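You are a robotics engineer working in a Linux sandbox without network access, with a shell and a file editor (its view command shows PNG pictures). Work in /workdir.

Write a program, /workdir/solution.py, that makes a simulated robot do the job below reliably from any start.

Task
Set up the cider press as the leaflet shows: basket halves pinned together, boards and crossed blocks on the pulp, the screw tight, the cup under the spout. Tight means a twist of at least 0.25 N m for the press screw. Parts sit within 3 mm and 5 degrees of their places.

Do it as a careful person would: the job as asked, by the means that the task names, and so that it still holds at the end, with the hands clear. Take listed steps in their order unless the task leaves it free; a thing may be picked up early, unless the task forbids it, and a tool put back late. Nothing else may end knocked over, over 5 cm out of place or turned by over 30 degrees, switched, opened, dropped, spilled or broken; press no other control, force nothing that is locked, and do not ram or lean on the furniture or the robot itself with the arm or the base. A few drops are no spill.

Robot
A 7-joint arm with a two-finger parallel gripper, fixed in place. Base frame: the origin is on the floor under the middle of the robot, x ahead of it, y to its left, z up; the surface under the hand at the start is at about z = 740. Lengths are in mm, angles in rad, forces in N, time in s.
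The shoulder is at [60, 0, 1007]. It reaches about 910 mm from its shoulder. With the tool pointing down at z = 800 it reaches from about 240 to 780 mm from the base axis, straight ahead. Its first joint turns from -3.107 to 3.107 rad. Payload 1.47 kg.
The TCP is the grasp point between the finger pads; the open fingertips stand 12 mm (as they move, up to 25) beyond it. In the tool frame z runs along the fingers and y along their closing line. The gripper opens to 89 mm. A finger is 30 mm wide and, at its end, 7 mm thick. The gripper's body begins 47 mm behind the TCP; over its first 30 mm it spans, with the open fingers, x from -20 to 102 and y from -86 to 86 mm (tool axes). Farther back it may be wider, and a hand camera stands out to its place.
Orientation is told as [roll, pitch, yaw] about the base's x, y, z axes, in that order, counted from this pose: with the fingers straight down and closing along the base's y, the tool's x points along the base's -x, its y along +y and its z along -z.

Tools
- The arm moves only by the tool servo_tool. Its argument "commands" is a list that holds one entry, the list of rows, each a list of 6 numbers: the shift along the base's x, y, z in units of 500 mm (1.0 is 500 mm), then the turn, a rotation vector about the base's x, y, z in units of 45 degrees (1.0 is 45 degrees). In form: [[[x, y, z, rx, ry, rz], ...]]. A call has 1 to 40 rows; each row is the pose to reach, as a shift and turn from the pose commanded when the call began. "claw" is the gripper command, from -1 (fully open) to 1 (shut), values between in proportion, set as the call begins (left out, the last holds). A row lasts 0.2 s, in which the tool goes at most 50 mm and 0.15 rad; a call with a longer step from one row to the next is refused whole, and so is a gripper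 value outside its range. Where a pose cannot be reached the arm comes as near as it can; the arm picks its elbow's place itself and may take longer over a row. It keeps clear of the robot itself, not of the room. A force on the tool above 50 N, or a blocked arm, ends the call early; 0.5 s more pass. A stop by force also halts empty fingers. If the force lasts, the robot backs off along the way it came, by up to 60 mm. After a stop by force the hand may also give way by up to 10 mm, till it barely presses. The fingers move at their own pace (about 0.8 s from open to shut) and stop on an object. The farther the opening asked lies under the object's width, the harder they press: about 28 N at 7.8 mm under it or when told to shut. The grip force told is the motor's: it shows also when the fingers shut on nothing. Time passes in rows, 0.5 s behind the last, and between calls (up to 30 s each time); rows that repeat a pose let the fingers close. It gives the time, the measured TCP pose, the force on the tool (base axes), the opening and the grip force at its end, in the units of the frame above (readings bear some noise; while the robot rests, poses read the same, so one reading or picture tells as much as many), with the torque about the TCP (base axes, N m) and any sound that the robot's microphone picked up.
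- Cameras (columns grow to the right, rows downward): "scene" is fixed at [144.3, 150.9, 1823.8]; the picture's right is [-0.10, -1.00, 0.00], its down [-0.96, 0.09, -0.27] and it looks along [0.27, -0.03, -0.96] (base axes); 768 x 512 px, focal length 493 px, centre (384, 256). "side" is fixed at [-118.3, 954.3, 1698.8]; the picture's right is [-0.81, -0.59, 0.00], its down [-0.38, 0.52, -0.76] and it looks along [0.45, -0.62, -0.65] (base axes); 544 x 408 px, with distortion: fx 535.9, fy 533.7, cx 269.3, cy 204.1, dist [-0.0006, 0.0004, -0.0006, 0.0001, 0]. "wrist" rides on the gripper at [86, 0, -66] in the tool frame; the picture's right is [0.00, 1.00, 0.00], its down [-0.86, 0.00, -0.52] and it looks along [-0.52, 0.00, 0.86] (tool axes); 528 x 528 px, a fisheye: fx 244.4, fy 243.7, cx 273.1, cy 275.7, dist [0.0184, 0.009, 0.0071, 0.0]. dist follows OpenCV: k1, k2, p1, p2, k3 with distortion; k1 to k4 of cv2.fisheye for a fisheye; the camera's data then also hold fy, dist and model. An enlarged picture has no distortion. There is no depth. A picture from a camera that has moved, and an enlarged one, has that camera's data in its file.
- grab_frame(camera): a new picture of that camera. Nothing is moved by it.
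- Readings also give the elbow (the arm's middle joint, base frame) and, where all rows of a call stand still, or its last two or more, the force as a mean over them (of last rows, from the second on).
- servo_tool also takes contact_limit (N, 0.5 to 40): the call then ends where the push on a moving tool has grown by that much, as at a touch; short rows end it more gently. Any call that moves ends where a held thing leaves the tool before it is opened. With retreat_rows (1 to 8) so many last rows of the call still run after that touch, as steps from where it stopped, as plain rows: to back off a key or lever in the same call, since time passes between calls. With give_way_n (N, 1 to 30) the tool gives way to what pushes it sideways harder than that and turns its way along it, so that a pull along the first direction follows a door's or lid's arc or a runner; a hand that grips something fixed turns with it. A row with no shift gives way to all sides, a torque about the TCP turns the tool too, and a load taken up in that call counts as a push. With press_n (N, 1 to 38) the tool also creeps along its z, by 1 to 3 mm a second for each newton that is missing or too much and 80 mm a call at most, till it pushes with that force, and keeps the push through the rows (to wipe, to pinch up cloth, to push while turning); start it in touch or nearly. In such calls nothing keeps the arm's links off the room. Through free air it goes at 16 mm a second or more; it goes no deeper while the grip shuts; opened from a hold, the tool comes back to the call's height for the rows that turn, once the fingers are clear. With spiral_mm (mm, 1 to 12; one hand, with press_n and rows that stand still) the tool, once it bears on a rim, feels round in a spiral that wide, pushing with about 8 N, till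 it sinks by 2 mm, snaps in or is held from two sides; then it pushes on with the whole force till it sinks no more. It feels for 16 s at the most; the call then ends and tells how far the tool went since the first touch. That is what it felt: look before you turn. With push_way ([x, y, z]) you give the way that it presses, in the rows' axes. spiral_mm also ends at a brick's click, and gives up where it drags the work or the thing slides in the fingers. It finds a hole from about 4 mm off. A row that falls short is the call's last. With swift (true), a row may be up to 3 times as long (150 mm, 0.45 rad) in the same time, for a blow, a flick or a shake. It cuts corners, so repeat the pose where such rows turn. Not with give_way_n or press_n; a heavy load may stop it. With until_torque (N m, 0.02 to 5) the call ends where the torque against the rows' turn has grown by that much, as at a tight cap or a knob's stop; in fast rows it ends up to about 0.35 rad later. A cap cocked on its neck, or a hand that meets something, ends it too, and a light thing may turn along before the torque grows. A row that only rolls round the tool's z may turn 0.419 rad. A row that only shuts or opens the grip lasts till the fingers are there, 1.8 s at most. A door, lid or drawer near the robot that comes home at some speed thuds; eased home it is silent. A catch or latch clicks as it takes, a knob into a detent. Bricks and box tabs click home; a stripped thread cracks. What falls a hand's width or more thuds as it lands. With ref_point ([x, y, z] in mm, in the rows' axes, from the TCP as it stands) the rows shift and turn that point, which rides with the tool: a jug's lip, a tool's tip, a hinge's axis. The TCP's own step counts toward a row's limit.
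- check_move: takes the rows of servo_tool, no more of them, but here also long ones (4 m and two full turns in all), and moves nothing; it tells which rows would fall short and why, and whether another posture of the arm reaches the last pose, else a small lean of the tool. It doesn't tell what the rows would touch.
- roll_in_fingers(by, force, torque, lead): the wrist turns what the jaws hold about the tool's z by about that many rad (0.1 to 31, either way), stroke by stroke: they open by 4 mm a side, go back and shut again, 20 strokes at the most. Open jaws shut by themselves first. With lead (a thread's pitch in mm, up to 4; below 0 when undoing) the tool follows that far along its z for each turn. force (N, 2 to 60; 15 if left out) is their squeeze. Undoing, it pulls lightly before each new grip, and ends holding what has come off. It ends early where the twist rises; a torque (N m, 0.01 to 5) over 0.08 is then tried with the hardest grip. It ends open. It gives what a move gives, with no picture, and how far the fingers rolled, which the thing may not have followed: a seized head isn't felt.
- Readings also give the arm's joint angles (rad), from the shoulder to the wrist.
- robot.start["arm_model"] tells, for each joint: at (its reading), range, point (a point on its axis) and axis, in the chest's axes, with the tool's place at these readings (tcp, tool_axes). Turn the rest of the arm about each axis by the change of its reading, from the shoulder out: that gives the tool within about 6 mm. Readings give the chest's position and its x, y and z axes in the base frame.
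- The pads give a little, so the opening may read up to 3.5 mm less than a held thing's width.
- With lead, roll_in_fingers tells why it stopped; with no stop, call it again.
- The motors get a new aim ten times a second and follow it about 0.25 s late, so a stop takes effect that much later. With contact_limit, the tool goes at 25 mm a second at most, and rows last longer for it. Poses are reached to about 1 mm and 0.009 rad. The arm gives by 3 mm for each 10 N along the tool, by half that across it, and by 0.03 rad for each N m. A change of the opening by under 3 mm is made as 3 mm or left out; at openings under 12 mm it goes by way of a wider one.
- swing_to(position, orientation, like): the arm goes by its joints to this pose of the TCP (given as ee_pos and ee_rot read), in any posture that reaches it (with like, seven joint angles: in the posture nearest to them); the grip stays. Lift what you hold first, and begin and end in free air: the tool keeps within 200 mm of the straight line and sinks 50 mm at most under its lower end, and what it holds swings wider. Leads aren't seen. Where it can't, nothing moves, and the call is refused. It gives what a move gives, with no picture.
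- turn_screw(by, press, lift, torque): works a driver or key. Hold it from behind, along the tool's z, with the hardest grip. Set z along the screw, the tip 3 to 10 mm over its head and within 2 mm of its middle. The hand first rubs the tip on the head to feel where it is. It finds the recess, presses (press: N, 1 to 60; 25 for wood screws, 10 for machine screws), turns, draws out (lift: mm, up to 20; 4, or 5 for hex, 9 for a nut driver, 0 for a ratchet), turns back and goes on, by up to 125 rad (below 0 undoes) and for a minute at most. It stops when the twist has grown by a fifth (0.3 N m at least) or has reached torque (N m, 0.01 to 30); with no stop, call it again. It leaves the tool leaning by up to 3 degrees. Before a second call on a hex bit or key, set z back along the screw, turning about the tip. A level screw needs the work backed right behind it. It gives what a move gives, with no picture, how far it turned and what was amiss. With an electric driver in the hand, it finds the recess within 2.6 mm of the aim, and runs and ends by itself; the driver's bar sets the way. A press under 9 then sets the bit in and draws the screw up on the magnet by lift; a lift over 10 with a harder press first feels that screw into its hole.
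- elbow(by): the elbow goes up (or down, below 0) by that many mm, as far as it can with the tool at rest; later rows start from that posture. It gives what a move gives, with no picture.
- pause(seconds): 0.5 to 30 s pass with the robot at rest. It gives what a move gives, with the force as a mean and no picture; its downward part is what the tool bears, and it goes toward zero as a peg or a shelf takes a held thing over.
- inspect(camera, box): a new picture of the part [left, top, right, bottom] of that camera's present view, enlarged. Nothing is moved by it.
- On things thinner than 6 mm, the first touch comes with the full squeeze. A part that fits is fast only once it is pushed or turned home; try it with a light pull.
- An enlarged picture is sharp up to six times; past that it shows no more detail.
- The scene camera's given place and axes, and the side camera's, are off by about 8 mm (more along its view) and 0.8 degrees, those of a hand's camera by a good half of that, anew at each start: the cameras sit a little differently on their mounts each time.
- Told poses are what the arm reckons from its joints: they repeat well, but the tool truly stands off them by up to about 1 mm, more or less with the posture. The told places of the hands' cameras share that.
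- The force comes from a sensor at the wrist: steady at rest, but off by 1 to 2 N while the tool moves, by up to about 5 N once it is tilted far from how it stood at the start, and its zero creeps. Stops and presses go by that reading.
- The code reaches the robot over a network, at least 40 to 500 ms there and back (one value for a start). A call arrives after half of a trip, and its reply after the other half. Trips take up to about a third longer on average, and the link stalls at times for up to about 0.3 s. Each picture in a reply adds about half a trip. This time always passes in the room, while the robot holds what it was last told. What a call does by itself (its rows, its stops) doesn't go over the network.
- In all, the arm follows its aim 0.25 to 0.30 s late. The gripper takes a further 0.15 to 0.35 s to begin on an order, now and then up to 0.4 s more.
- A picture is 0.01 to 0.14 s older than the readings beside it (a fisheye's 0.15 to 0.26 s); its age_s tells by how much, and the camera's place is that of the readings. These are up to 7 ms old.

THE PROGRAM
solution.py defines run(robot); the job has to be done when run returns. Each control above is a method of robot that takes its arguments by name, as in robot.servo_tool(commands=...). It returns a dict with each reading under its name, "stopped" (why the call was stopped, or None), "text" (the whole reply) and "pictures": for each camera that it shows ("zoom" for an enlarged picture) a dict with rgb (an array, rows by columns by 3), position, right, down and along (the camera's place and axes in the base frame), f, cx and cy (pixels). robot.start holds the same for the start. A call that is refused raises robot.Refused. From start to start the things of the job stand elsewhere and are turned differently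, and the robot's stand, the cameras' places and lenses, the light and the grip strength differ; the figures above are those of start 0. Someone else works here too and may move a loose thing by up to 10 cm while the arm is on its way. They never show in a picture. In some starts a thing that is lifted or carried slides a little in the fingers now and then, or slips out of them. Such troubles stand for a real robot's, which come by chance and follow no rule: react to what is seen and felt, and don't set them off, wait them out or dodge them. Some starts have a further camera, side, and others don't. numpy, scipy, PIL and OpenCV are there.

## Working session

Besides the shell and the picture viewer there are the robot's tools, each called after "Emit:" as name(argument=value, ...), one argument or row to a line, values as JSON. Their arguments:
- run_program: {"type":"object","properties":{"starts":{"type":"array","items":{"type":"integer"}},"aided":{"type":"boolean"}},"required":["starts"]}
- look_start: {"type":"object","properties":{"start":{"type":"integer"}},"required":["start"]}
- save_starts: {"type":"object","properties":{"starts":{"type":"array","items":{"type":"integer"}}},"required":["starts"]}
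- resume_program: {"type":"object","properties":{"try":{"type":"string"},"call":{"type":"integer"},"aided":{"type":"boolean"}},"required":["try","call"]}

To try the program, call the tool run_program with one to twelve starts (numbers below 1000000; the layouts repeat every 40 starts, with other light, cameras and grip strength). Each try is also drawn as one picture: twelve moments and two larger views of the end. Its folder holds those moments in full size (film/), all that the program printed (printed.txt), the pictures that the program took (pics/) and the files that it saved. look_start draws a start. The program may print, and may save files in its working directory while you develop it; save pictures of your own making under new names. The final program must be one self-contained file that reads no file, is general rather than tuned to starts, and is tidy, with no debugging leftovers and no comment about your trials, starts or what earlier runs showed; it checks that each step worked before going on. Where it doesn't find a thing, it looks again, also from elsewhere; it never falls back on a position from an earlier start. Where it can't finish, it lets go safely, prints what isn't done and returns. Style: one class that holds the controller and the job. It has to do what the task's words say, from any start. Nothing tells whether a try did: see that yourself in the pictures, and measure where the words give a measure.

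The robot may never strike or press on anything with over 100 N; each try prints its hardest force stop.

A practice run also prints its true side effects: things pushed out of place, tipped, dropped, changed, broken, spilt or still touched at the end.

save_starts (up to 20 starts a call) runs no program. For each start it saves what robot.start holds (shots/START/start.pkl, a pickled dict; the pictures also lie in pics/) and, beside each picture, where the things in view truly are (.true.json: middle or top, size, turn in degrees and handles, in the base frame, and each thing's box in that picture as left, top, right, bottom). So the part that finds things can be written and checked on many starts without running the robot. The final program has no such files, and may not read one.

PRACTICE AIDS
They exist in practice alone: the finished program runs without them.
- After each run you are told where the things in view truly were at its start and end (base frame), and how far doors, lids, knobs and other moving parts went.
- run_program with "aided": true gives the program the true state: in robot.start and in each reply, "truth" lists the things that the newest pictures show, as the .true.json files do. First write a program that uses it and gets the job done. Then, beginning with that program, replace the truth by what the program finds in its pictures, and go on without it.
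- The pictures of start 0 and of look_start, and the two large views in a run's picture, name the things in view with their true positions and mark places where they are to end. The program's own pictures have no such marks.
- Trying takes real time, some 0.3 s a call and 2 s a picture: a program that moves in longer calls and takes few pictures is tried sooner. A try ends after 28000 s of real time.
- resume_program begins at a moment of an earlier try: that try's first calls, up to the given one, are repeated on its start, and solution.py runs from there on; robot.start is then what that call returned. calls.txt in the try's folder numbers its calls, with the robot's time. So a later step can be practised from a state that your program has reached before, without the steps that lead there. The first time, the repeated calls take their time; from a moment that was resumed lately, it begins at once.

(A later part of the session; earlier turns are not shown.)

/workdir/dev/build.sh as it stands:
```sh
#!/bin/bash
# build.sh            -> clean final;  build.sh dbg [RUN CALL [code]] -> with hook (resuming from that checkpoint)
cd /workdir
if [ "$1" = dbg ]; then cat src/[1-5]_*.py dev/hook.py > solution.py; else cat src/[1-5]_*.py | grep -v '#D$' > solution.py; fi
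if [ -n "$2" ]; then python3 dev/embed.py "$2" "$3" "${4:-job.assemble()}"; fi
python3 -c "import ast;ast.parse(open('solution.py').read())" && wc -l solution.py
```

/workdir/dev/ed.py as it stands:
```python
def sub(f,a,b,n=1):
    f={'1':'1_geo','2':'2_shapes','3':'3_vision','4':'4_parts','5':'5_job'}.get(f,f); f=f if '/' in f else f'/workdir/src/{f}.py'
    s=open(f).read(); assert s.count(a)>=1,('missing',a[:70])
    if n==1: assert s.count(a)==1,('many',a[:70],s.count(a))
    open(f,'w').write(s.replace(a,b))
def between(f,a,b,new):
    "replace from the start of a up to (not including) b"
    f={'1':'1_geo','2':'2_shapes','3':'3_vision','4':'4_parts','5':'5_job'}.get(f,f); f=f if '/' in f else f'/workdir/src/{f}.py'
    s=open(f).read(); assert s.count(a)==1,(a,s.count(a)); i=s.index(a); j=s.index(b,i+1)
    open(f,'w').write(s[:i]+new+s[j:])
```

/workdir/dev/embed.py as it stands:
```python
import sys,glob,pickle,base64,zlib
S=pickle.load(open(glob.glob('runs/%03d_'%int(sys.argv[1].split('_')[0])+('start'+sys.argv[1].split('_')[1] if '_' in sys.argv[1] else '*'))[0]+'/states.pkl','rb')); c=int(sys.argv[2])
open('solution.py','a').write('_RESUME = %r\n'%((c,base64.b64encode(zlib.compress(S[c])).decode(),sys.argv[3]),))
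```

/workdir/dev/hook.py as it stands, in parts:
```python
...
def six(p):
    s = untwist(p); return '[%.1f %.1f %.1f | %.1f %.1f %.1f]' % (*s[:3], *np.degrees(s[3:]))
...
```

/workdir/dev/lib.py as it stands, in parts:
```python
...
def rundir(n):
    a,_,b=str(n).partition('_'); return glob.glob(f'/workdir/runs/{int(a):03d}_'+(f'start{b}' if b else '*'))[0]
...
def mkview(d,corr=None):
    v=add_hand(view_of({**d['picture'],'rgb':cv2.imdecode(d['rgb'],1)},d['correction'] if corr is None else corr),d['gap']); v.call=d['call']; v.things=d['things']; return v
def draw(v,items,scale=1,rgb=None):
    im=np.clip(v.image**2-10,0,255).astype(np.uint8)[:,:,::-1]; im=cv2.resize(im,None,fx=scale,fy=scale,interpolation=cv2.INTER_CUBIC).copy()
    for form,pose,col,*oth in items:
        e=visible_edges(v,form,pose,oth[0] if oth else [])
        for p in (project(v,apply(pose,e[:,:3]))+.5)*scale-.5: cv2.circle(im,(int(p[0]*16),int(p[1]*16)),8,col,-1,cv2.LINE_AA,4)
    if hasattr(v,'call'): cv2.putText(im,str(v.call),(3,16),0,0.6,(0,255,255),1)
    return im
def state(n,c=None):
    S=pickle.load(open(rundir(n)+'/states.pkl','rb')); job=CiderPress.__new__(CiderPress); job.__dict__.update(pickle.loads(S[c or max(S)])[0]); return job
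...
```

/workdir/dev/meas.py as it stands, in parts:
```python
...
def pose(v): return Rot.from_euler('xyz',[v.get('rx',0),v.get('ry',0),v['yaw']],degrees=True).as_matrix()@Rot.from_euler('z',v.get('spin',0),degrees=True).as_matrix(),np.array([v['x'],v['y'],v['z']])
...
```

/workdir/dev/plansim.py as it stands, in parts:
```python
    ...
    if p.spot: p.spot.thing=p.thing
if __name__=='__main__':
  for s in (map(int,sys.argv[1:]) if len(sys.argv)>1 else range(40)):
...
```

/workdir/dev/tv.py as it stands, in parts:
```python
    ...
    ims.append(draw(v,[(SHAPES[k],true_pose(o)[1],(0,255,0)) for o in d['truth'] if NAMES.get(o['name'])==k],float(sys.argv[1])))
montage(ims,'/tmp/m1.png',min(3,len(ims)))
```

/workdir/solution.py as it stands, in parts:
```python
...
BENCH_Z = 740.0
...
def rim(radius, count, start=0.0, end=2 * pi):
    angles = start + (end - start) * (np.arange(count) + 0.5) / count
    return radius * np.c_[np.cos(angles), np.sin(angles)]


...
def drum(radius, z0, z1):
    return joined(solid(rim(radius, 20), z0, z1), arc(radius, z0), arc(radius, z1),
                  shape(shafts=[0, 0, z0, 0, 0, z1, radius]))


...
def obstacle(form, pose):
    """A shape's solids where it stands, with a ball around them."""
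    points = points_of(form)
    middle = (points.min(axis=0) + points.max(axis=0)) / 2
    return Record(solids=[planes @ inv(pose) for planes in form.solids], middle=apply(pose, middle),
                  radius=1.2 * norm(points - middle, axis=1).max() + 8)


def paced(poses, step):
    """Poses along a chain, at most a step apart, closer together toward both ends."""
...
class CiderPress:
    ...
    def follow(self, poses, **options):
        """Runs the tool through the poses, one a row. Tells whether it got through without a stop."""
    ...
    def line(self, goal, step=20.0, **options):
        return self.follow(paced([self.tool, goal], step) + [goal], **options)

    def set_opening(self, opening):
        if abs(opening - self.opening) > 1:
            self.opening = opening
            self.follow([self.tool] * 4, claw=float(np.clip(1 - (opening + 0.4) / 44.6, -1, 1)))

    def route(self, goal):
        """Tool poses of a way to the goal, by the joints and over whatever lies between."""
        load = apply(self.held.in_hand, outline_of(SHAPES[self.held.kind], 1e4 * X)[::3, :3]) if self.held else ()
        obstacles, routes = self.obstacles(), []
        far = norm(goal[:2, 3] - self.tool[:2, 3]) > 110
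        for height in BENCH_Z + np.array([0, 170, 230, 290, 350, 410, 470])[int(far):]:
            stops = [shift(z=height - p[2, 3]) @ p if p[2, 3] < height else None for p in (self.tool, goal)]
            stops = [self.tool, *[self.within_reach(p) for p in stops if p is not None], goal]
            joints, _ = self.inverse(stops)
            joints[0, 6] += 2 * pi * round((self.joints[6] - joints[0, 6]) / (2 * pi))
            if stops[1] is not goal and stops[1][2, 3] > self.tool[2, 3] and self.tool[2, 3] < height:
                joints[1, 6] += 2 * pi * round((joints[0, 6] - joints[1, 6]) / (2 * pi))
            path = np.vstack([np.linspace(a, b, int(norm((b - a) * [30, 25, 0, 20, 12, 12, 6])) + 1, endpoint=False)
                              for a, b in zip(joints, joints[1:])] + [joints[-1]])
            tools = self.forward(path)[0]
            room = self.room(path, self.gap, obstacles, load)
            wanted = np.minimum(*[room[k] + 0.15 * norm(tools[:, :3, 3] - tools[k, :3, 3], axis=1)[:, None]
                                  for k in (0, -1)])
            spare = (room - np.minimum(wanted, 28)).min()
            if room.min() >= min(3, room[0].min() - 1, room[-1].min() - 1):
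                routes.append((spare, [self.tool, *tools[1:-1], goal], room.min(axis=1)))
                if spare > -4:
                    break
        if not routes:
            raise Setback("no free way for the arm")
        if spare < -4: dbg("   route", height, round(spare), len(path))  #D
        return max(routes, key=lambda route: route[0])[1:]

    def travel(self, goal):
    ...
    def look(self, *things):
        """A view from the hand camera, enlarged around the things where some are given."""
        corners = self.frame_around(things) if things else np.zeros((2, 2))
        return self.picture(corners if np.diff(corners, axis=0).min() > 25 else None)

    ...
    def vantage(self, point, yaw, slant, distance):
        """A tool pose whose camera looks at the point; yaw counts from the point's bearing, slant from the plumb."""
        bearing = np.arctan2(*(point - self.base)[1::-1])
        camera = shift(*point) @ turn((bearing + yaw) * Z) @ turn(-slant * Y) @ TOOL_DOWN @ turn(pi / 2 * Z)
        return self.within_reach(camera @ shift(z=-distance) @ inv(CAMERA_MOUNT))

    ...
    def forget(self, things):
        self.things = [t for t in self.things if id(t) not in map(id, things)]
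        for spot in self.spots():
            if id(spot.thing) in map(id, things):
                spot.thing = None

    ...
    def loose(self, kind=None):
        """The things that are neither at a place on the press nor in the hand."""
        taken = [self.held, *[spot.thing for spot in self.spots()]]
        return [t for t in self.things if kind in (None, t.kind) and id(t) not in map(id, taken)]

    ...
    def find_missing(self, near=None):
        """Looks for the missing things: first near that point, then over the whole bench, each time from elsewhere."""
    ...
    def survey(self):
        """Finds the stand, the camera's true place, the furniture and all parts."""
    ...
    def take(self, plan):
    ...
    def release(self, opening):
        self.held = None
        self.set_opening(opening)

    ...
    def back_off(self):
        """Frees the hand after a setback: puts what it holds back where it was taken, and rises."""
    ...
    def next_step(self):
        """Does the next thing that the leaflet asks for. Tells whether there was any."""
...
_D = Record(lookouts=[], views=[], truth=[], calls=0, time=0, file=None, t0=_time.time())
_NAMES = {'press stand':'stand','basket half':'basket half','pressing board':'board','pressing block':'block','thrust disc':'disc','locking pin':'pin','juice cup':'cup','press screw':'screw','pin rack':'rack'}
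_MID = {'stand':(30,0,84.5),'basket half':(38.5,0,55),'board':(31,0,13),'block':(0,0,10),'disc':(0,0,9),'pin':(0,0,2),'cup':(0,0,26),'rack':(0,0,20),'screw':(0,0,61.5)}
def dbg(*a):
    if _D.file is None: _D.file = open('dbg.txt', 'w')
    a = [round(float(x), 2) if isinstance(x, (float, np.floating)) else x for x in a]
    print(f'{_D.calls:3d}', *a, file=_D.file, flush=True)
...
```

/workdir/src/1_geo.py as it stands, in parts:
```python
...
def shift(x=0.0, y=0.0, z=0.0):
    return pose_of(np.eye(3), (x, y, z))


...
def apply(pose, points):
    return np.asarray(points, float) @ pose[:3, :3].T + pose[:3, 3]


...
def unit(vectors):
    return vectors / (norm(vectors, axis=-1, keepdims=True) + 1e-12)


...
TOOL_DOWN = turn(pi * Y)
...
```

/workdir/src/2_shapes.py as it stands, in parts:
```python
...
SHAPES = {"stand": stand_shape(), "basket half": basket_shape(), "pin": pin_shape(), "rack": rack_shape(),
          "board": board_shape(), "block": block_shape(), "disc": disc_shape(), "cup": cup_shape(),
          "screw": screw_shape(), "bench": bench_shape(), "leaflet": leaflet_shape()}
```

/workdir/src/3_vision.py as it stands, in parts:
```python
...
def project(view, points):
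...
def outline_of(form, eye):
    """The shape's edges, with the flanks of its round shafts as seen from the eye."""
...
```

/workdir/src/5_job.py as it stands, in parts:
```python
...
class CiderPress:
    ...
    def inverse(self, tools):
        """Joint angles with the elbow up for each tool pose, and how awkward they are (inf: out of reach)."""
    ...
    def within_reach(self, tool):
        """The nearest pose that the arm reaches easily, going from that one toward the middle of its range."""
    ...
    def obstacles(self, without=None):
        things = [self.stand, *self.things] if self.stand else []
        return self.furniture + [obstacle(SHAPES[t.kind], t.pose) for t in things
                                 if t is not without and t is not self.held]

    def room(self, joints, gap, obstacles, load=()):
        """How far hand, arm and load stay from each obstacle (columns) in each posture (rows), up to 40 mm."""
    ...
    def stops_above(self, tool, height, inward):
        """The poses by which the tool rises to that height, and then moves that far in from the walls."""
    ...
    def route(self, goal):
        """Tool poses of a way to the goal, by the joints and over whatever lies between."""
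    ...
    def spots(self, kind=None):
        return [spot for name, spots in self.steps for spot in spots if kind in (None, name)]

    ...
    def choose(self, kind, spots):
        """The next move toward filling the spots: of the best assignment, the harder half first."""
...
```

```bash
cd /workdir; cat > /tmp/r.py <<'EOF1'
import sys; sys.path.insert(0,'/workdir/dev'); from lib import *
job=state('21_8',334); job.open_air=job.stand.pose[:3,3]-100*job.ahead
plan=job.choose('screw',job.spots('screw')); t=plan.thing
names=['floor','col','wall','leaf','leaf2','stand']+[x.kind for x in job.things if x is not t]
tool=t.pose@plan.grip.tool
job.held=t; t.in_hand=inv(plan.grip.tool); job.tool=shift(z=35)@tool; job.joints=job.inverse([job.tool])[0][0]; job.gap=11
goal=shift(*plan.ways[0])@plan.target@plan.grip.tool
load = apply(job.held.in_hand, outline_of(SHAPES[job.held.kind], 1e4 * X)[::3, :3])
print(six(job.tool@TOOL_DOWN), job.tool[:3,2], job.tool[:3,0])
for st in (job.stops_above(job.tool,1030,120),job.stops_above(goal,1030,120)):
    j,s=job.inverse(st); print(j,s,np.array([p[:3,3] for p in st])); r=job.room(j,11,job.obstacles(),load); print([{n:round(v) for n,v in zip(names,x) if v<39} for x in r])
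EOF1
export OMP_NUM_THREADS=1; python3 /tmp/r.py
```

```text
[581.1 89.4 808.2 | -1.0 1.3 72.5] [-0.01 -0.03 -1.  ] [-0.3  -0.95  0.03]
[[ 0.18  0.41  0.    1.98 -0.03  0.76  2.08]
 [ 0.18  0.18  0.    1.63 -0.02  1.34  2.06]
 [ 0.4   0.01  0.    1.84 -0.02  1.3   2.28]] [0.   0.   0.03] [[ 581.08   89.45  808.17]
 [ 581.08   89.45 1030.  ]
 [ 502.63  180.25 1030.  ]]
[{'floor': 35, 'wall': 4}, {'wall': 4}, {}]
[[ 1.5   0.32  0.    2.11  0.03  0.72 -1.67]
 [ 1.5   0.08  0.    1.77  0.02  1.3  -1.65]
 [ 1.26 -0.03  0.    1.89  0.02  1.29 -1.89]] [0. 0. 0.] [[  91.19  500.    813.06]
 [  91.19  500.   1030.  ]
 [ 198.75  446.79 1030.  ]]
[{}, {}, {}]
```

```bash
cd /workdir/dev; python3 - <<'EOF1'
from ed import *
between('5','    def stops_above(','    def route(','''    def stops_above(self, tool, height, inward):
        """The poses by which the tool rises straight to that height, and then moves that far in from the walls."""
        stops = [tool]
        if tool[2, 3] < height:
            top = self.within_reach(shift(z=height - tool[2, 3]) @ tool)
            stops += [between(tool, top, share) for share in (0.25, 0.5, 0.75, 1)]
        if inward:
            way = (self.open_air - stops[-1][:3, 3]) * [1, 1, 0]
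            stops.append(self.within_reach(shift(*unit(way) * min(inward, norm(way))) @ stops[-1]))
        return stops

''')
EOF1
cat > /tmp/r.py <<'EOF1'
import sys; sys.path.insert(0,'/workdir/dev'); from lib import *
for run,call in (('21_8',334),('21_6',None)):
    S=pickle.load(open(rundir(run)+'/states.pkl','rb'))
    call=call or max(c for c in S if c<341)
    job=state(run,call); job.open_air=job.stand.pose[:3,3]-100*job.ahead
    plan=job.choose('screw',job.spots('screw')); t=plan.thing
    tool=t.pose@plan.grip.tool; job.gap=plan.grip.opening; t0=time.time()
    r=job.route(tool@shift(z=-70)); print(len(r[0]),r[1].min(),time.time()-t0)
    job.held=t; t.in_hand=inv(plan.grip.tool); job.tool=shift(z=35)@tool; job.joints=job.inverse([job.tool])[0][0]; job.gap=11
    r=job.route(shift(*plan.ways[0])@plan.target@plan.grip.tool); print(len(r[0]),r[1].min(),time.time()-t0)
EOF1
export OMP_NUM_THREADS=1; python3 /tmp/r.py
```

```text
   route 1210.0 300 -10 96
36 5.182647705078125 0.8385405540466309
   route 1210.0 300 -22 135
111 3.40289306640625 1.9618704319000244
   route 1210.0 300 -10 89
36 15.533966064453125 0.7745909690856934
   route 1210.0 300 -13 115
83 14.6881103515625 1.7647180557250977
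```

```bash
cd /workdir/dev; python3 - <<'EOF1'
from ed import *
sub('5','''                routes.append((spare, [self.tool''','''                routes.append((spare - 0.01 * (height + inward), [self.tool''')
EOF1
cat > drop.py <<'EOF1'

def drop_one(job, plan, rng, share=None):
    thing = plan.thing
    job.take(plan)
    tools, _ = job.route(shift(*plan.ways[0]) @ plan.target @ inv(thing.in_hand))
    rows = paced(tools, 35); k = int(len(rows) * rng.uniform(0.3, 0.85))
    job.follow(rows[:k])
    at = (job.tool @ thing.in_hand)[:3, 3]; job.held = None; job.forget([thing]); job.opening = min(88, job.gap + 24)
    job.follow(rows[k:k + 5] + rows[k:k + 5][-1:] * 2, claw=float(np.clip(1 - (job.opening + 0.4) / 44.6, -1, 1)))
    return at
def drop_run(job):
    job.survey()
    rng = np.random.default_rng(int(abs(job.stand.pose[0, 3])) // 5); built = int(rng.choice([0, 2, 2, 4, 4, 6])); DROPS = []
    for _ in range(built):
        try: job.next_step()
        except Setback as t: dbg('SETBACK', t); job.back_off(); job.find_missing(t.near)
    order = list(rng.permutation(['pin', 'pin', 'board', 'board', 'block', 'block', 'disc', 'screw', 'cup'])) + ['basket half'] * 2
    for kind in order:
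        try:
            if not job.loose(kind): continue
            plan = job.choose(kind, [s for s in job.spots(kind) if not s.thing][-1:] or job.spots(kind)[:1])
            before = [np.array(o['centre']) for o in _D.truth if _NAMES.get(o['name']) == kind]; was = apply(plan.thing.pose, _MID[kind])
            known = [apply(t.pose, _MID[kind]) for t in job.things if t.kind == kind and t is not plan.thing] + [d['centre'] for d in DROPS if d['kind'] == kind]
            at = drop_one(job, plan, rng); job.line(shift(z=30) @ job.tool); job.set_opening(88)
            job.travel(job.vantage(np.r_[at[:2], BENCH_Z], pi / 2, 0, 450)); job.look()
            os_ = [o for o in _D.truth if _NAMES.get(o['name']) == kind and all(norm(np.subtract(o['centre'], c)) > 12 for c in known)]
            if not os_: dbg('DROP', kind, 'from', at - [0, 0, 740], 'UNSEEN'); continue
            o = os_[0]; c = np.array(o['centre'], float)
            dbg('DROP', kind, 'h', round(at[2] - 740), 'over', np.round(apply(inv(job.stand.pose), at)[:2]), 'moved', round(norm((c - at)[:2])), 'to', np.round(apply(inv(job.stand.pose), c)), 'tilt', o['tilt'])
            job.furniture.append(obstacle(drum(30, -10, 20), shift(*c)))
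            mid = np.r_[c[:2] + rng.uniform(-50, 50, 2), BENCH_Z + 30]; first = len(_D.views); region = [Record(kind='pin', pose=shift(*mid + [x, y, 0])) for x, y in rim(150, 8)]
            for yaw, slant, distance in ((pi / 2, 0, 420), (1.2, 0.55, 380), (-1.2, 0.55, 380)):
                job.travel(job.vantage(mid, yaw, slant, distance)); job.look(*region)
            DROPS.append(dict(kind=kind, centre=c, truth=o, views=first, mid=mid, at=at))
        except Setback as t:
            dbg('SETBACK', t)
            try: job.back_off()
            except Setback: job.release(88)
    pickle.dump(DROPS, open('drops.pkl', 'wb'))
CiderPress.run = drop_run
EOF1
cd ..; dev/build.sh dbg; cat dev/drop.py >> solution.py
```

```text
1619 solution.py
```

Emit:
run_program(
  starts=[2,5,9,16,22,31],
  aided=true,
)

```text
start 2: the program ran to its end; ended at 610 s after 313 calls; force stops 0; side effects: press cup broken; press disc was dropped, not set down; press moon1 was dropped, not set down; press moon0 was dropped, not set down; picture: runs/022_start2/film.png
truly, at the start (base frame, mm): press stand middle [548.0, 18.0, 824.0], turned -91.0 degrees; basket half middle [611.0, 282.0, 795.0], turned -92.0 degrees; pressing board middle [504.0, 349.0, 753.0], turned -96.0 degrees; basket half middle [659.0, -274.0, 795.0], turned 25.0 degrees; pressing board middle [483.0, -327.0, 753.0], turned -69.0 degrees; pressing block middle [509.0, 207.0, 750.0], turned 69.0 degrees; pressing block middle [416.0, 202.0, 750.0], turned -153.0 degrees; pressing block middle [372.0, 290.0, 750.0], turned -92.0 degrees; pressing block middle [348.0, 365.0, 750.0], turned 135.0 degrees; thrust disc middle [472.0, -198.0, 749.0], turned -94.0 degrees; locking pin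 middle [360.0, -148.0, 782.0], turned -96.0 degrees; locking pin middle [354.0, -203.0, 782.0], turned -96.0 degrees; juice cup middle [298.0, 114.0, 766.0], turned 176.0 degrees; press screw middle [319.0, -20.0, 758.0], turned -112.0 degrees; short green log middle [380.0, 435.0, 750.0], turned 0.0 degrees; short plain log middle [380.0, 485.0, 750.0], turned 0.0 degrees
truly, at the end (base frame, mm): press stand middle [548.0, 18.0, 824.0], turned -91.0 degrees; basket half middle [541.0, 20.0, 879.0], turned 89.0 degrees; pressing board middle [659.0, 188.0, 753.0], turned 38.0 degrees; basket half middle [616.0, 17.0, 879.0], turned -91.0 degrees; pressing board middle [547.0, -171.0, 753.0], turned -83.0 degrees; pressing block middle [509.0, 207.0, 750.0], turned 69.0 degrees; pressing block middle [416.0, 202.0, 750.0], turned -153.0 degrees; pressing block middle [538.0, 68.0, 944.0], turned -16.0 degrees; pressing block middle [519.0, 146.0, 762.0], turned 159.0 degrees; thrust disc middle [541.0, -344.0, 749.0], turned -175.0 degrees; locking pin middle [580.0, 102.0, 924.0], turned -97.0 degrees; locking pin middle [577.0, -64.0, 924.0], turned -96.0 degrees; juice cup middle [-3137.0, 6418.0, -59987.0], turned 65.0 degrees; press screw middle [343.0, -49.0, 758.0], turned -41.0 degrees; pin rack middle [352.0, -212.0, 760.0], turned -96.0 degrees; leaflet middle [822.0, 180.0, 873.0], turned -87.0 degrees

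start 5: the program ran to its end; ended at 661 s after 311 calls; force stops 0; side effects: press moon0 was dropped, not set down; press moon1 was dropped, not set down; press screw was dropped, not set down; press disc was dropped, not set down; picture: runs/022_start5/film.png
truly, at the start (base frame, mm): press stand middle [546.0, 37.0, 824.0], turned -89.0 degrees; basket half middle [614.0, 286.0, 795.0], turned -111.0 degrees; pressing board middle [474.0, 395.0, 753.0], turned -91.0 degrees; basket half middle [671.0, -250.0, 795.0], turned 54.0 degrees; pressing board middle [498.0, -276.0, 753.0], turned -172.0 degrees; pressing block middle [477.0, 178.0, 750.0], turned 90.0 degrees; pressing block middle [338.0, 7.0, 750.0], turned 167.0 degrees; pressing block middle [321.0, 318.0, 750.0], turned -55.0 degrees; pressing block middle [402.0, 367.0, 750.0], turned -176.0 degrees; thrust disc middle [496.0, -155.0, 749.0], turned -84.0 degrees; locking pin middle [365.0, -127.0, 782.0], turned -91.0 degrees; locking pin middle [364.0, -182.0, 782.0], turned -91.0 degrees; juice cup middle [428.0, 250.0, 766.0], turned -178.0 degrees; press screw middle [363.0, -252.0, 801.0], turned -91.0 degrees; pin rack middle [364.0, -192.0, 760.0], turned -91.0 degrees
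truly, at the end (base frame, mm): press stand middle [546.0, 37.0, 824.0], turned -89.0 degrees; basket half middle [539.0, 39.0, 879.0], turned 91.0 degrees; pressing board middle [533.0, 242.0, 755.0], turned -89.0 degrees; basket half middle [614.0, 37.0, 879.0], turned -88.0 degrees; pressing board middle [797.0, -237.0, 753.0], turned -88.0 degrees; pressing block middle [477.0, 178.0, 750.0], turned 90.0 degrees; pressing block middle [338.0, 7.0, 750.0], turned 167.0 degrees; pressing block middle [330.0, 379.0, 750.0], turned -52.0 degrees; pressing block middle [554.0, 77.0, 933.0], turned 21.0 degrees; thrust disc middle [659.0, -256.0, 749.0], turned -14.0 degrees; locking pin middle [579.0, -45.0, 924.0], turned -94.0 degrees; locking pin middle [575.0, 121.0, 924.0], turned 85.0 degrees; juice cup middle [425.0, 126.0, 782.0], turned -109.0 degrees; press screw middle [365.0, -413.0, 747.0], turned 96.0 degrees; short green log middle [380.0, 485.0, 750.0], turned 0.0 degrees; short plain log middle [380.0, 535.0, 750.0], turned 0.0 degrees

start 9: the program ran to its end; ended at 728 s after 394 calls; force stops 0; side effects: press screw was dropped, not set down; press moon1 was dropped, not set down; press cup was dropped, not set down; press moon0 was dropped, not set down; picture: runs/022_start9/film.png
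truly, at the start (base frame, mm): press stand middle [407.0, 477.0, 824.0], turned -45.0 degrees; basket half middle [262.0, 790.0, 795.0], turned -17.0 degrees; pressing board middle [147.0, 710.0, 753.0], turned 120.0 degrees; basket half middle [681.0, 409.0, 795.0], turned -45.0 degrees; pressing board middle [688.0, 221.0, 753.0], turned -117.0 degrees; pressing block middle [295.0, 315.0, 750.0], turned 22.0 degrees; pressing block middle [42.0, 579.0, 750.0], turned 165.0 degrees; pressing block middle [194.0, 557.0, 750.0], turned -57.0 degrees; pressing block middle [147.0, 444.0, 750.0], turned 34.0 degrees; thrust disc middle [550.0, 348.0, 749.0], turned 144.0 degrees; locking pin middle [472.0, 194.0, 782.0], turned -51.0 degrees; locking pin middle [507.0, 151.0, 782.0], turned -51.0 degrees; juice cup middle [282.0, 593.0, 766.0], turned 46.0 degrees; press screw middle [551.0, 97.0, 801.0], turned -51.0 degrees; short green log middle [-3.0, 682.0, 750.0], turned 45.0 degrees; short plain log middle [-39.0, 718.0, 750.0], turned 45.0 degrees
truly, at the end (base frame, mm): press stand middle [407.0, 477.0, 824.0], turned -45.0 degrees; basket half middle [455.0, 525.0, 879.0], turned -44.0 degrees; pressing board middle [196.0, 694.0, 753.0], turned 123.0 degrees; basket half middle [401.0, 471.0, 879.0], turned 135.0 degrees; pressing board middle [627.0, 265.0, 753.0], turned -118.0 degrees; pressing block middle [295.0, 315.0, 750.0], turned 22.0 degrees; pressing block middle [204.0, 593.0, 751.0], turned 51.0 degrees; pressing block middle [278.0, 535.0, 750.0], turned -44.0 degrees; pressing block middle [147.0, 444.0, 750.0], turned 34.0 degrees; thrust disc middle [554.0, 346.0, 749.0], turned 143.0 degrees; locking pin middle [527.0, 424.0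, 755.0], turned -33.0 degrees; locking pin middle [503.0, 296.0, 746.0], turned -130.0 degrees; juice cup middle [-157.0, 762.0, 28.0], turned 138.0 degrees; press screw middle [482.0, 354.0, 801.0], turned -57.0 degrees; short green log middle [-3.0, 682.0, 750.0], turned 45.0 degrees; short plain log middle [-39.0, 718.0, 750.0], turned 45.0 degrees

start 16: the program ran to its end; ended at 955 s after 418 calls; force stops 0; side effects: press pin1 on the floor; press moon0 was dropped, not set down; press moon1 was dropped, not set down; press disc was dropped, not set down; press half1 was dropped, not set down; press screw was dropped, not set down; picture: runs/022_start16/film.png
truly, at the start (base frame, mm): press stand middle [301.0, 513.0, 824.0], turned -45.0 degrees; basket half middle [155.0, 824.0, 795.0], turned -67.0 degrees; pressing board middle [7.0, 729.0, 753.0], turned -150.0 degrees; basket half middle [630.0, 351.0, 795.0], turned -146.0 degrees; pressing board middle [503.0, 242.0, 753.0], turned -26.0 degrees; pressing block middle [174.0, 387.0, 750.0], turned -134.0 degrees; pressing block middle [219.0, 665.0, 750.0], turned -169.0 degrees; pressing block middle [12.0, 527.0, 750.0], turned 122.0 degrees; pressing block middle [73.0, 674.0, 750.0], turned 119.0 degrees; thrust disc middle [402.0, 341.0, 749.0], turned -54.0 degrees; locking pin middle [326.0, 218.0, 782.0], turned -35.0 degrees; locking pin middle [371.0, 187.0, 782.0], turned -35.0 degrees; juice cup middle [122.0, 591.0, 766.0], turned 3.0 degrees; press screw middle [540.0, 488.0, 758.0], turned 73.0 degrees; pin rack middle [379.0, 181.0, 760.0], turned -35.0 degrees
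truly, at the end (base frame, mm): press stand middle [301.0, 513.0, 824.0], turned -45.0 degrees; basket half middle [349.0, 562.0, 879.0], turned -43.0 degrees; pressing board middle [11.0, 674.0, 753.0], turned -147.0 degrees; basket half middle [388.0, 314.0, 794.0], turned -63.0 degrees; pressing board middle [490.0, 223.0, 753.0], turned -27.0 degrees; pressing block middle [174.0, 387.0, 750.0], turned -134.0 degrees; pressing block middle [219.0, 665.0, 750.0], turned -169.0 degrees; pressing block middle [293.0, 530.0, 910.0], turned 142.0 degrees; pressing block middle [27.0, 633.0, 750.0], turned 120.0 degrees; thrust disc middle [350.0, 293.0, 749.0], turned -131.0 degrees; locking pin middle [433.0, 442.0, 746.0], turned 88.0 degrees; locking pin middle [482.0, 328.0, 6.0], turned 87.0 degrees; juice cup middle [202.0, 470.0, 782.0], turned 9.0 degrees; press screw middle [589.0, 462.0, 758.0], turned -135.0 degrees; pin rack middle [377.0, 175.0, 760.0], turned -32.0 degrees

start 22: the program ran to its end; ended at 601 s after 317 calls; force stops 0; side effects: none; picture: runs/022_start22/film.png
truly, at the start (base frame, mm): press stand middle [482.0, 70.0, 824.0], turned -89.0 degrees; basket half middle [552.0, 312.0, 795.0], turned -88.0 degrees; pressing board middle [373.0, 401.0, 753.0], turned 1.0 degrees; basket half middle [677.0, -151.0, 795.0], turned -37.0 degrees; pressing board middle [361.0, -350.0, 753.0], turned -174.0 degrees; pressing block middle [271.0, 148.0, 750.0], turned 3.0 degrees; pressing block middle [272.0, 36.0, 750.0], turned 147.0 degrees; pressing block middle [322.0, 318.0, 750.0], turned -86.0 degrees; pressing block middle [297.0, 270.0, 750.0], turned 80.0 degrees; thrust disc middle [450.0,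 -132.0, 749.0], turned -74.0 degrees; locking pin middle [321.0, -138.0, 782.0], turned -88.0 degrees; locking pin middle [323.0, -193.0, 782.0], turned -88.0 degrees; juice cup middle [403.0, 238.0, 766.0], turned -112.0 degrees; press screw middle [480.0, -257.0, 758.0], turned -6.0 degrees; short green log middle [330.0, 485.0, 750.0], turned 0.0 degrees; short plain log middle [330.0, 535.0, 750.0], turned 0.0 degrees
truly, at the end (base frame, mm): press stand middle [482.0, 70.0, 824.0], turned -89.0 degrees; basket half middle [474.0, 68.0, 879.0], turned 91.0 degrees; pressing board middle [488.0, 254.0, 753.0], turned -41.0 degrees; basket half middle [549.0, 71.0, 879.0], turned -89.0 degrees; pressing board middle [593.0, -181.0, 753.0], turned 177.0 degrees; pressing block middle [271.0, 149.0, 750.0], turned 3.0 degrees; pressing block middle [242.0, 24.0, 750.0], turned 168.0 degrees; pressing block middle [333.0, 308.0, 750.0], turned 51.0 degrees; pressing block middle [309.0, 264.0, 750.0], turned 88.0 degrees; thrust disc middle [526.0, -63.0, 750.0], turned 38.0 degrees; locking pin middle [321.0, -138.0, 782.0], turned -88.0 degrees; locking pin middle [458.0, -80.0, 746.0], turned 77.0 degrees; juice cup middle [288.0, 33.0, 768.0], turned -89.0 degrees; press screw middle [640.0, 214.0, 758.0], turned 19.0 degrees; short green log middle [330.0, 485.0, 750.0], turned 0.0 degrees; short plain log middle [330.0, 535.0, 750.0], turned 0.0 degrees

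start 31: the program ran to its end; ended at 596 s after 296 calls; force stops 0; side effects: press moon0 was dropped, not set down; press cup was dropped, not set down; press screw was dropped, not set down; picture: runs/022_start31/film.png
truly, at the start (base frame, mm): press stand middle [475.0, 150.0, 824.0], turned -90.0 degrees; basket half middle [541.0, 389.0, 795.0], turned 79.0 degrees; pressing board middle [401.0, 476.0, 753.0], turned -59.0 degrees; basket half middle [579.0, -81.0, 795.0], turned -56.0 degrees; pressing board middle [398.0, -199.0, 753.0], turned -78.0 degrees; pressing block middle [282.0, 320.0, 750.0], turned -85.0 degrees; pressing block middle [275.0, 256.0, 750.0], turned 92.0 degrees; pressing block middle [283.0, 391.0, 750.0], turned 53.0 degrees; pressing block middle [278.0, 516.0, 750.0], turned 159.0 degrees; thrust disc middle [408.0, -48.0, 749.0], turned -104.0 degrees; locking pin middle [278.0, 0.0, 782.0], turned -90.0 degrees; locking pin middle [278.0, -55.0, 782.0], turned -90.0 degrees; juice cup middle [417.0, 332.0, 766.0], turned 106.0 degrees; press screw middle [278.0, -125.0, 801.0], turned -90.0 degrees; short green log middle [330.0, 585.0, 750.0], turned 0.0 degrees; leaflet middle [755.0, 385.0, 873.0], turned -96.0 degrees
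truly, at the end (base frame, mm): press stand middle [475.0, 150.0, 824.0], turned -90.0 degrees; basket half middle [467.0, 150.0, 879.0], turned 90.0 degrees; pressing board middle [570.0, 512.0, 753.0], turned -54.0 degrees; basket half middle [543.0, 149.0, 879.0], turned -90.0 degrees; pressing board middle [528.0, 137.0, 919.0], turned -114.0 degrees; pressing block middle [282.0, 320.0, 750.0], turned -85.0 degrees; pressing block middle [275.0, 256.0, 750.0], turned 92.0 degrees; pressing block middle [350.0, 414.0, 750.0], turned 54.0 degrees; pressing block middle [449.0, 276.0, 762.0], turned -6.0 degrees; thrust disc middle [409.0, -47.0, 749.0], turned -104.0 degrees; locking pin middle [439.0, -64.0, 754.0], turned -37.0 degrees; locking pin middle [442.0, 14.0, 752.0], turned -90.0 degrees; juice cup middle [377.0, 322.0, 768.0], turned 11.0 degrees; press screw middle [356.0, -68.0, 758.0], turned -38.0 degrees; leaflet middle [755.0, 385.0, 873.0], turned -96.0 degrees
```

```bash
cd /workdir; for d in runs/022*; do echo == $d; grep -h "SETBACK\|SLIP\|HARD\|DROP\|END\|Error" $d/dbg.txt | cut -c1-140 | sed 's/  */ /g; s/\. / /g; s/\.\]/]/g'; done; grep -h "heard" runs/022_start2/dbg.txt | cut -c1-80
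```

```text
== runs/022_start16
 82 SETBACK something has been moved near the basket half
114 SETBACK something has been moved near the basket half
144 SETBACK something has been moved near the basket half
189 DROP block h 237 over [ 41 -31] moved 16 to [ 35 -17 169] tilt 0
221 DROP board h 169 over [106 345] moved 8 to [100 339 13] tilt 0
224 SETBACK the arm was stopped on its way
234 SETBACK the block is not where it was
252 DROP disc h 246 over [14 75] moved 179 to [150 191 9] tilt 0
278 DROP cup h 134 over [115 -77] moved 41 to [130 -39 42] tilt 0
306 DROP pin h 212 over [ 64 149] moved 51 to [ 14 150 6] tilt 90
331 DROP pin h 214 over [ 44 161] moved 99 to [ 32 259 -734] tilt 90
334 SETBACK the arm was stopped on its way
355 DROP screw h 231 over [ 0 52] moved 233 to [-139 239 18] tilt 78
381 DROP board h 203 over [ 107 -355] moved 39 to [ 122 -318 13] tilt 0
409 DROP basket half h 296 over [-1 11] moved 220 to [108 203 54] tilt 68
418 END time 953.7 real 707 cpu 50
== runs/022_start2
166 DROP block h 228 over [ 86 -182] moved 60 to [ 62 -127 22] tilt 16
193 DROP disc h 262 over [ 46 136] moved 225 to [ 28 360 9] tilt 180
196 SETBACK the arm was stopped on its way
220 DROP cup h 414 over [202 -19] moved 7280 to [ 3877 -6303 -60727] tilt 59
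223 SETBACK the arm was stopped on its way
231 SETBACK something has been moved near the screw
251 DROP board h 251 over [ 18 -134] moved 102 to [ -77 -173 13] tilt 0
279 DROP block h 240 over [ 51 -75] moved 28 to [ 41 -49 204] tilt 0
304 DROP board h 248 over [ 59 261] moved 79 to [ 26 189 13] tilt 0
313 END time 609.8 real 503 cpu 30
== runs/022_start22
105 DROP cup h 116 over [151 -18] moved 89 to [225 31 28] tilt 89
138 DROP disc h 223 over [ 29 132] moved 40 to [-11 132 10] tilt 176
161 SLIP at [ 506 215 1030] gap 0.0
161 SETBACK the board has slipped out
182 DROP screw h 242 over [-37 50] moved 215 to [-131 -143 18] tilt 78
196 SETBACK something has been moved near the pin
217 DROP pin h 194 over [ 68 180] moved 129 to [195 202 42] tilt 0
245 DROP block h 203 over [ 180 -250] moved 303 to [271 39 10] tilt 0
278 DROP board h 209 over [ 12 143] moved 329 to [ 20 -186 13] tilt 0
306 DROP block h 196 over [ 210 -206] moved 52 to [ 174 -243 10] tilt 180
317 END time 601.0 real 481 cpu 33
== runs/022_start31
104 DROP block h 230 over [ 37 -91] moved 40 to [ 57 -126 22] tilt 164
132 DROP screw h 148 over [124 227] moved 26 to [149 219 18] tilt 78
162 DROP pin h 194 over [122 171] moved 69 to [ 63 135 12] tilt 67
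190 DROP pin h 235 over [111 124] moved 101 to [ 66 214 14] tilt 108
206 SETBACK the block is not where it was
227 DROP board h 255 over [ 30 -145] moved 236 to [ -63 -362 13] tilt 0
258 DROP cup h 140 over [ 98 -127] moved 55 to [ 129 -172 28] tilt 89
288 DROP board h 255 over [ 3 76] moved 68 to [-22 13 179] tilt 14
295 SETBACK no grip was found for the disc
296 END time 595.6 real 453 cpu 29
== runs/022_start5
153 SETBACK the block is not where it was
171 DROP disc h 263 over [ 31 101] moved 222 to [-76 295 9] tilt 180
176 SETBACK the arm was stopped on its way
196 DROP cup h 118 over [129 -83] moved 23 to [150 -92 42] tilt 0
225 DROP screw h 225 over [ 75 173] moved 309 to [221 446 7] tilt 68
226 SETBACK the arm was stopped on its way
248 DROP board h 252 over [ 15 105] moved 288 to [-215 279 13] tilt 0
276 DROP block h 262 over [ 32 -63] moved 352 to [ 240 -347 10] tilt 0
302 DROP board h 252 over [ 69 -274] moved 75 to [ 40 -206 15] tilt 146
311 END time 660.6 real 520 cpu 32
== runs/022_start9
 51 SETBACK the basket half is not where it was
 69 SETBACK the basket half is not where it was
168 DROP cup h 237 over [149 -6] moved 599 to [ 227 -601 -712] tilt 89
202 DROP board h 230 over [ 40 342] moved 40 to [ 25 305 13] tilt 0
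207 SETBACK the arm was stopped on its way
227 DROP block h 223 over [ 72 -125] moved 11 to [ 80 -132 10] tilt 0
255 DROP screw h 242 over [-13 65] moved 107 to [ 63 140 61] tilt 180
279 DROP board h 248 over [ 41 -320] moved 23 to [ 26 -302 13] tilt 0
309 DROP pin h 214 over [ 25 139] moved 84 to [ 83 199 7] tilt 80
333 SETBACK no free way for the arm
359 DROP pin h 220 over [ 75 175] moved 106 to [-17 122 15] tilt 109
385 DROP block h 223 over [ 49 -93] moved 140 to [ 91 -226 11] tilt 90
394 END time 727.9 real 583 cpu 38
162    TEXT heard: thud
189    TEXT heard: thud
214    TEXT heard: thud
215    TEXT heard: crash
300    TEXT heard: thud
```

```bash
cd /workdir; grep -h -B2 "arm was stopped" runs/022*/dbg.txt | cut -c1-150 | grep -v "^--\|SETBACK"; grep -h -B3 "something has been moved\|is not where" runs/022*/dbg.txt | cut -c1-150 | grep "doubt\|SETBACK\|track"; grep -h "route" runs/022*/dbg.txt | head
```

```text
221 DROP board h 169 over [106. 345.] moved 8 to [100. 339.  13.] tilt 0
224    stop None of 9 [-26.5 1.5 -3.0 | 2.2 6.8 -2.2] [-10.7  38.5   3. ]
331 DROP pin h 214 over [ 44. 161.] moved 99 to [  32.  259. -734.] tilt 90
334    stop None of 9 [-21.1 1.3 -1.5 | 1.1 4.7 -1.6] [-6.6 27.4  2.6]
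193 DROP disc h 262 over [ 46. 136.] moved 225 to [ 28. 360.   9.] tilt 180
196    stop None of 9 [-24.8 7.3 -1.5 | 2.3 2.2 -5.6] [13.4 25.8  3.5]
220 DROP cup h 414 over [202. -19.] moved 7280 to [  3877.  -6303. -60727.] tilt 59
223    stop None of 22 [42.6 7.7 26.3 | -4.2 0.1 6.5] [1.  0.7 0.9]
171 DROP disc h 263 over [ 31. 101.] moved 222 to [-76. 295.   9.] tilt 180
176    stop None of 8 [-13.4 2.2 -2.6 | 0.8 2.0 -0.2] [ 7.8 14.6  1.8]
225 DROP screw h 225 over [ 75. 173.] moved 309 to [221. 446.   7.] tilt 68
226    stop None of 12 [-22.9 5.0 -13.3 | 3.3 0.2 -4.5] [16.7 30.8 -0.2]
202 DROP board h 230 over [ 40. 342.] moved 40 to [ 25. 305.  13.] tilt 0
207    stop None of 9 [-17.7 3.7 -3.4 | 1.3 2.7 -0.6] [-4.7 20.1  2.7]
 82    doubt screw 0.53 0.68 170 [0.2 -1.1 4.3 | -0.6 0.2 -0.5] E(-0.3 -0.1 -0.1) z6.0
 82 SETBACK something has been moved near the basket half
114    doubt screw 0.45 0.73 141 [-0.0 0.5 4.3 | 0.1 0.1 -1.4] E(0.1 -0.2 -0.3) z5.6
114 SETBACK something has been moved near the basket half
144    doubt screw 0.49 0.6 159 [3.0 -5.1 -0.3 | -3.0 -0.4 -5.1] E(-1.5 -0.1 1.3) z9.6
144 SETBACK something has been moved near the basket half
232    track block 0.93 1.0 83 [-0.1 0.8 0.0 | -0.0 -0.0 -0.4]
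234    track block 0.19 0.08 74 [8.6 2.9 -0.0 | -0.0 0.0 -0.1]
234 SETBACK the block is not where it was
231    doubt screw 0.02 0.0 181 [-3.0 -3.8 -2.7 | 0.2 0.3 -0.0] E(-23.0 28.8 -0.3) z5.3
231 SETBACK something has been moved near the screw
196    doubt pin 0.67 0.0 146 [-1.8 -0.6 -0.2 | 0.0 0.0 -0.1] E(0.1 -2.3 0.0) z40.0
196 SETBACK something has been moved near the pin
204    track block 0.96 0.98 83 [0.3 -0.4 0.0 | -0.0 -0.0 -0.1]
206    track block 0.05 0.0 74 [8.5 -0.1 0.0 | 0.0 0.0 -0.4]
206 SETBACK the block is not where it was
151    track block 0.99 0.94 83 [0.4 0.8 0.0 | 0.0 -0.0 -0.0]
153    track block 0.08 0.0 75 [-7.1 -1.9 0.0 | 0.0 -0.0 4.7]
153 SETBACK the block is not where it was
 46    track basket half 0.84 0.91 439 [0.3 0.0 -0.0 | 0.0 -0.0 -0.2]
 48    track basket half 0.83 0.97 399 [0.2 0.3 -0.0 | -0.0 -0.0 0.1]
 51    track basket half 0.3 0.88 373 [2.2 0.1 0.0 | -0.0 0.0 -0.9]
 51 SETBACK the basket half is not where it was
 64    track basket half 0.83 0.97 439 [0.2 -0.3 0.0 | -0.0 -0.0 -0.0]
 66    track basket half 0.85 1.0 399 [0.0 -0.1 0.0 | -0.0 -0.0 0.0]
 69    track basket half 0.29 0.89 375 [0.5 -0.9 0.0 | -0.0 0.0 0.2]
 69 SETBACK the basket half is not where it was
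336    route 910.0 120 0 57
389    route 1210.0 300 -17 95
287    route 910.0 120 -12 49
262    route 740.0 120 -9 27
270    route 1210.0 300 -29 105
228    route 910.0 120 -10 46
209    route 1030.0 120 -12 51
343    route 1210.0 300 -14 96
```

```bash
cd /workdir
cat > dev/dropset.py <<'EOF1'
import sys; sys.path.insert(0,'/workdir/dev'); from lib import *
def cases(runs=('22_2','22_5','22_9','22_16','22_22','22_31')):
    for r in runs:
        D=load(r); job=state(r) if pickle.load(open(rundir(r)+'/states.pkl','rb')) else None
        for k,d in enumerate(pickle.load(open(rundir(r)+'/drops.pkl','rb'))):
            if d['centre'][2]<700: continue
            vs=D[d['views']:d['views']+3]; wide=mkview(D[d['views']-1]); V=[mkview(v) for v in vs]
            for v in V: v.grey=wide.grey
            th=vs[0]['things']; job.stand=Record(kind='stand',pose=th[0][1]); job.things=[Record(kind=a,pose=b) for a,b,_ in th[1:]]
            o=min([o for o in vs[0]['truth']+[d['truth']] if NAMES.get(o['name'])==d['kind']],key=lambda o:norm(o['centre']-d['centre']))
            yield Record(name=f'{r}:{k}',kind=d['kind'],centre=np.array(o['centre'],float),tilt=o['tilt'],views=V,wide=wide,job=job,mid=d['mid'])
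def crop(v,c,items=(),r=75,size=130):
    p=project(v,c[None])[0]; s=r*v.focal[0]/norm(c-v.pose[:3,3]); im=draw(v,items,2)
    M=np.array([[size/4/s,0,0],[0,size/4/s,0]]); M[:,2]=size/2-(2*p+.5)*M[0,0]
    return cv2.warpAffine(cv2.GaussianBlur(im,(0,0),max(.3,1.2*s/size)),M,(size,size))
if __name__=='__main__':
    ims=[]
    for c in cases():
        row=np.hstack([crop(v,c.centre,r=100 if c.kind=='basket half' else 70) for v in c.views]); cv2.putText(row,f'{c.name} {c.kind[:5]} {c.tilt}',(2,12),0,.42,(0,255,255),1); ims.append(row)
    while len(ims)%4: ims.append(ims[0]*0)
    cv2.imwrite('/tmp/m1.png',np.vstack([np.hstack(ims[i:i+4]) for i in range(0,len(ims),4)])); print(len(ims))
EOF1
export OMP_NUM_THREADS=1; python3 dev/dropset.py
```

```text
36
```

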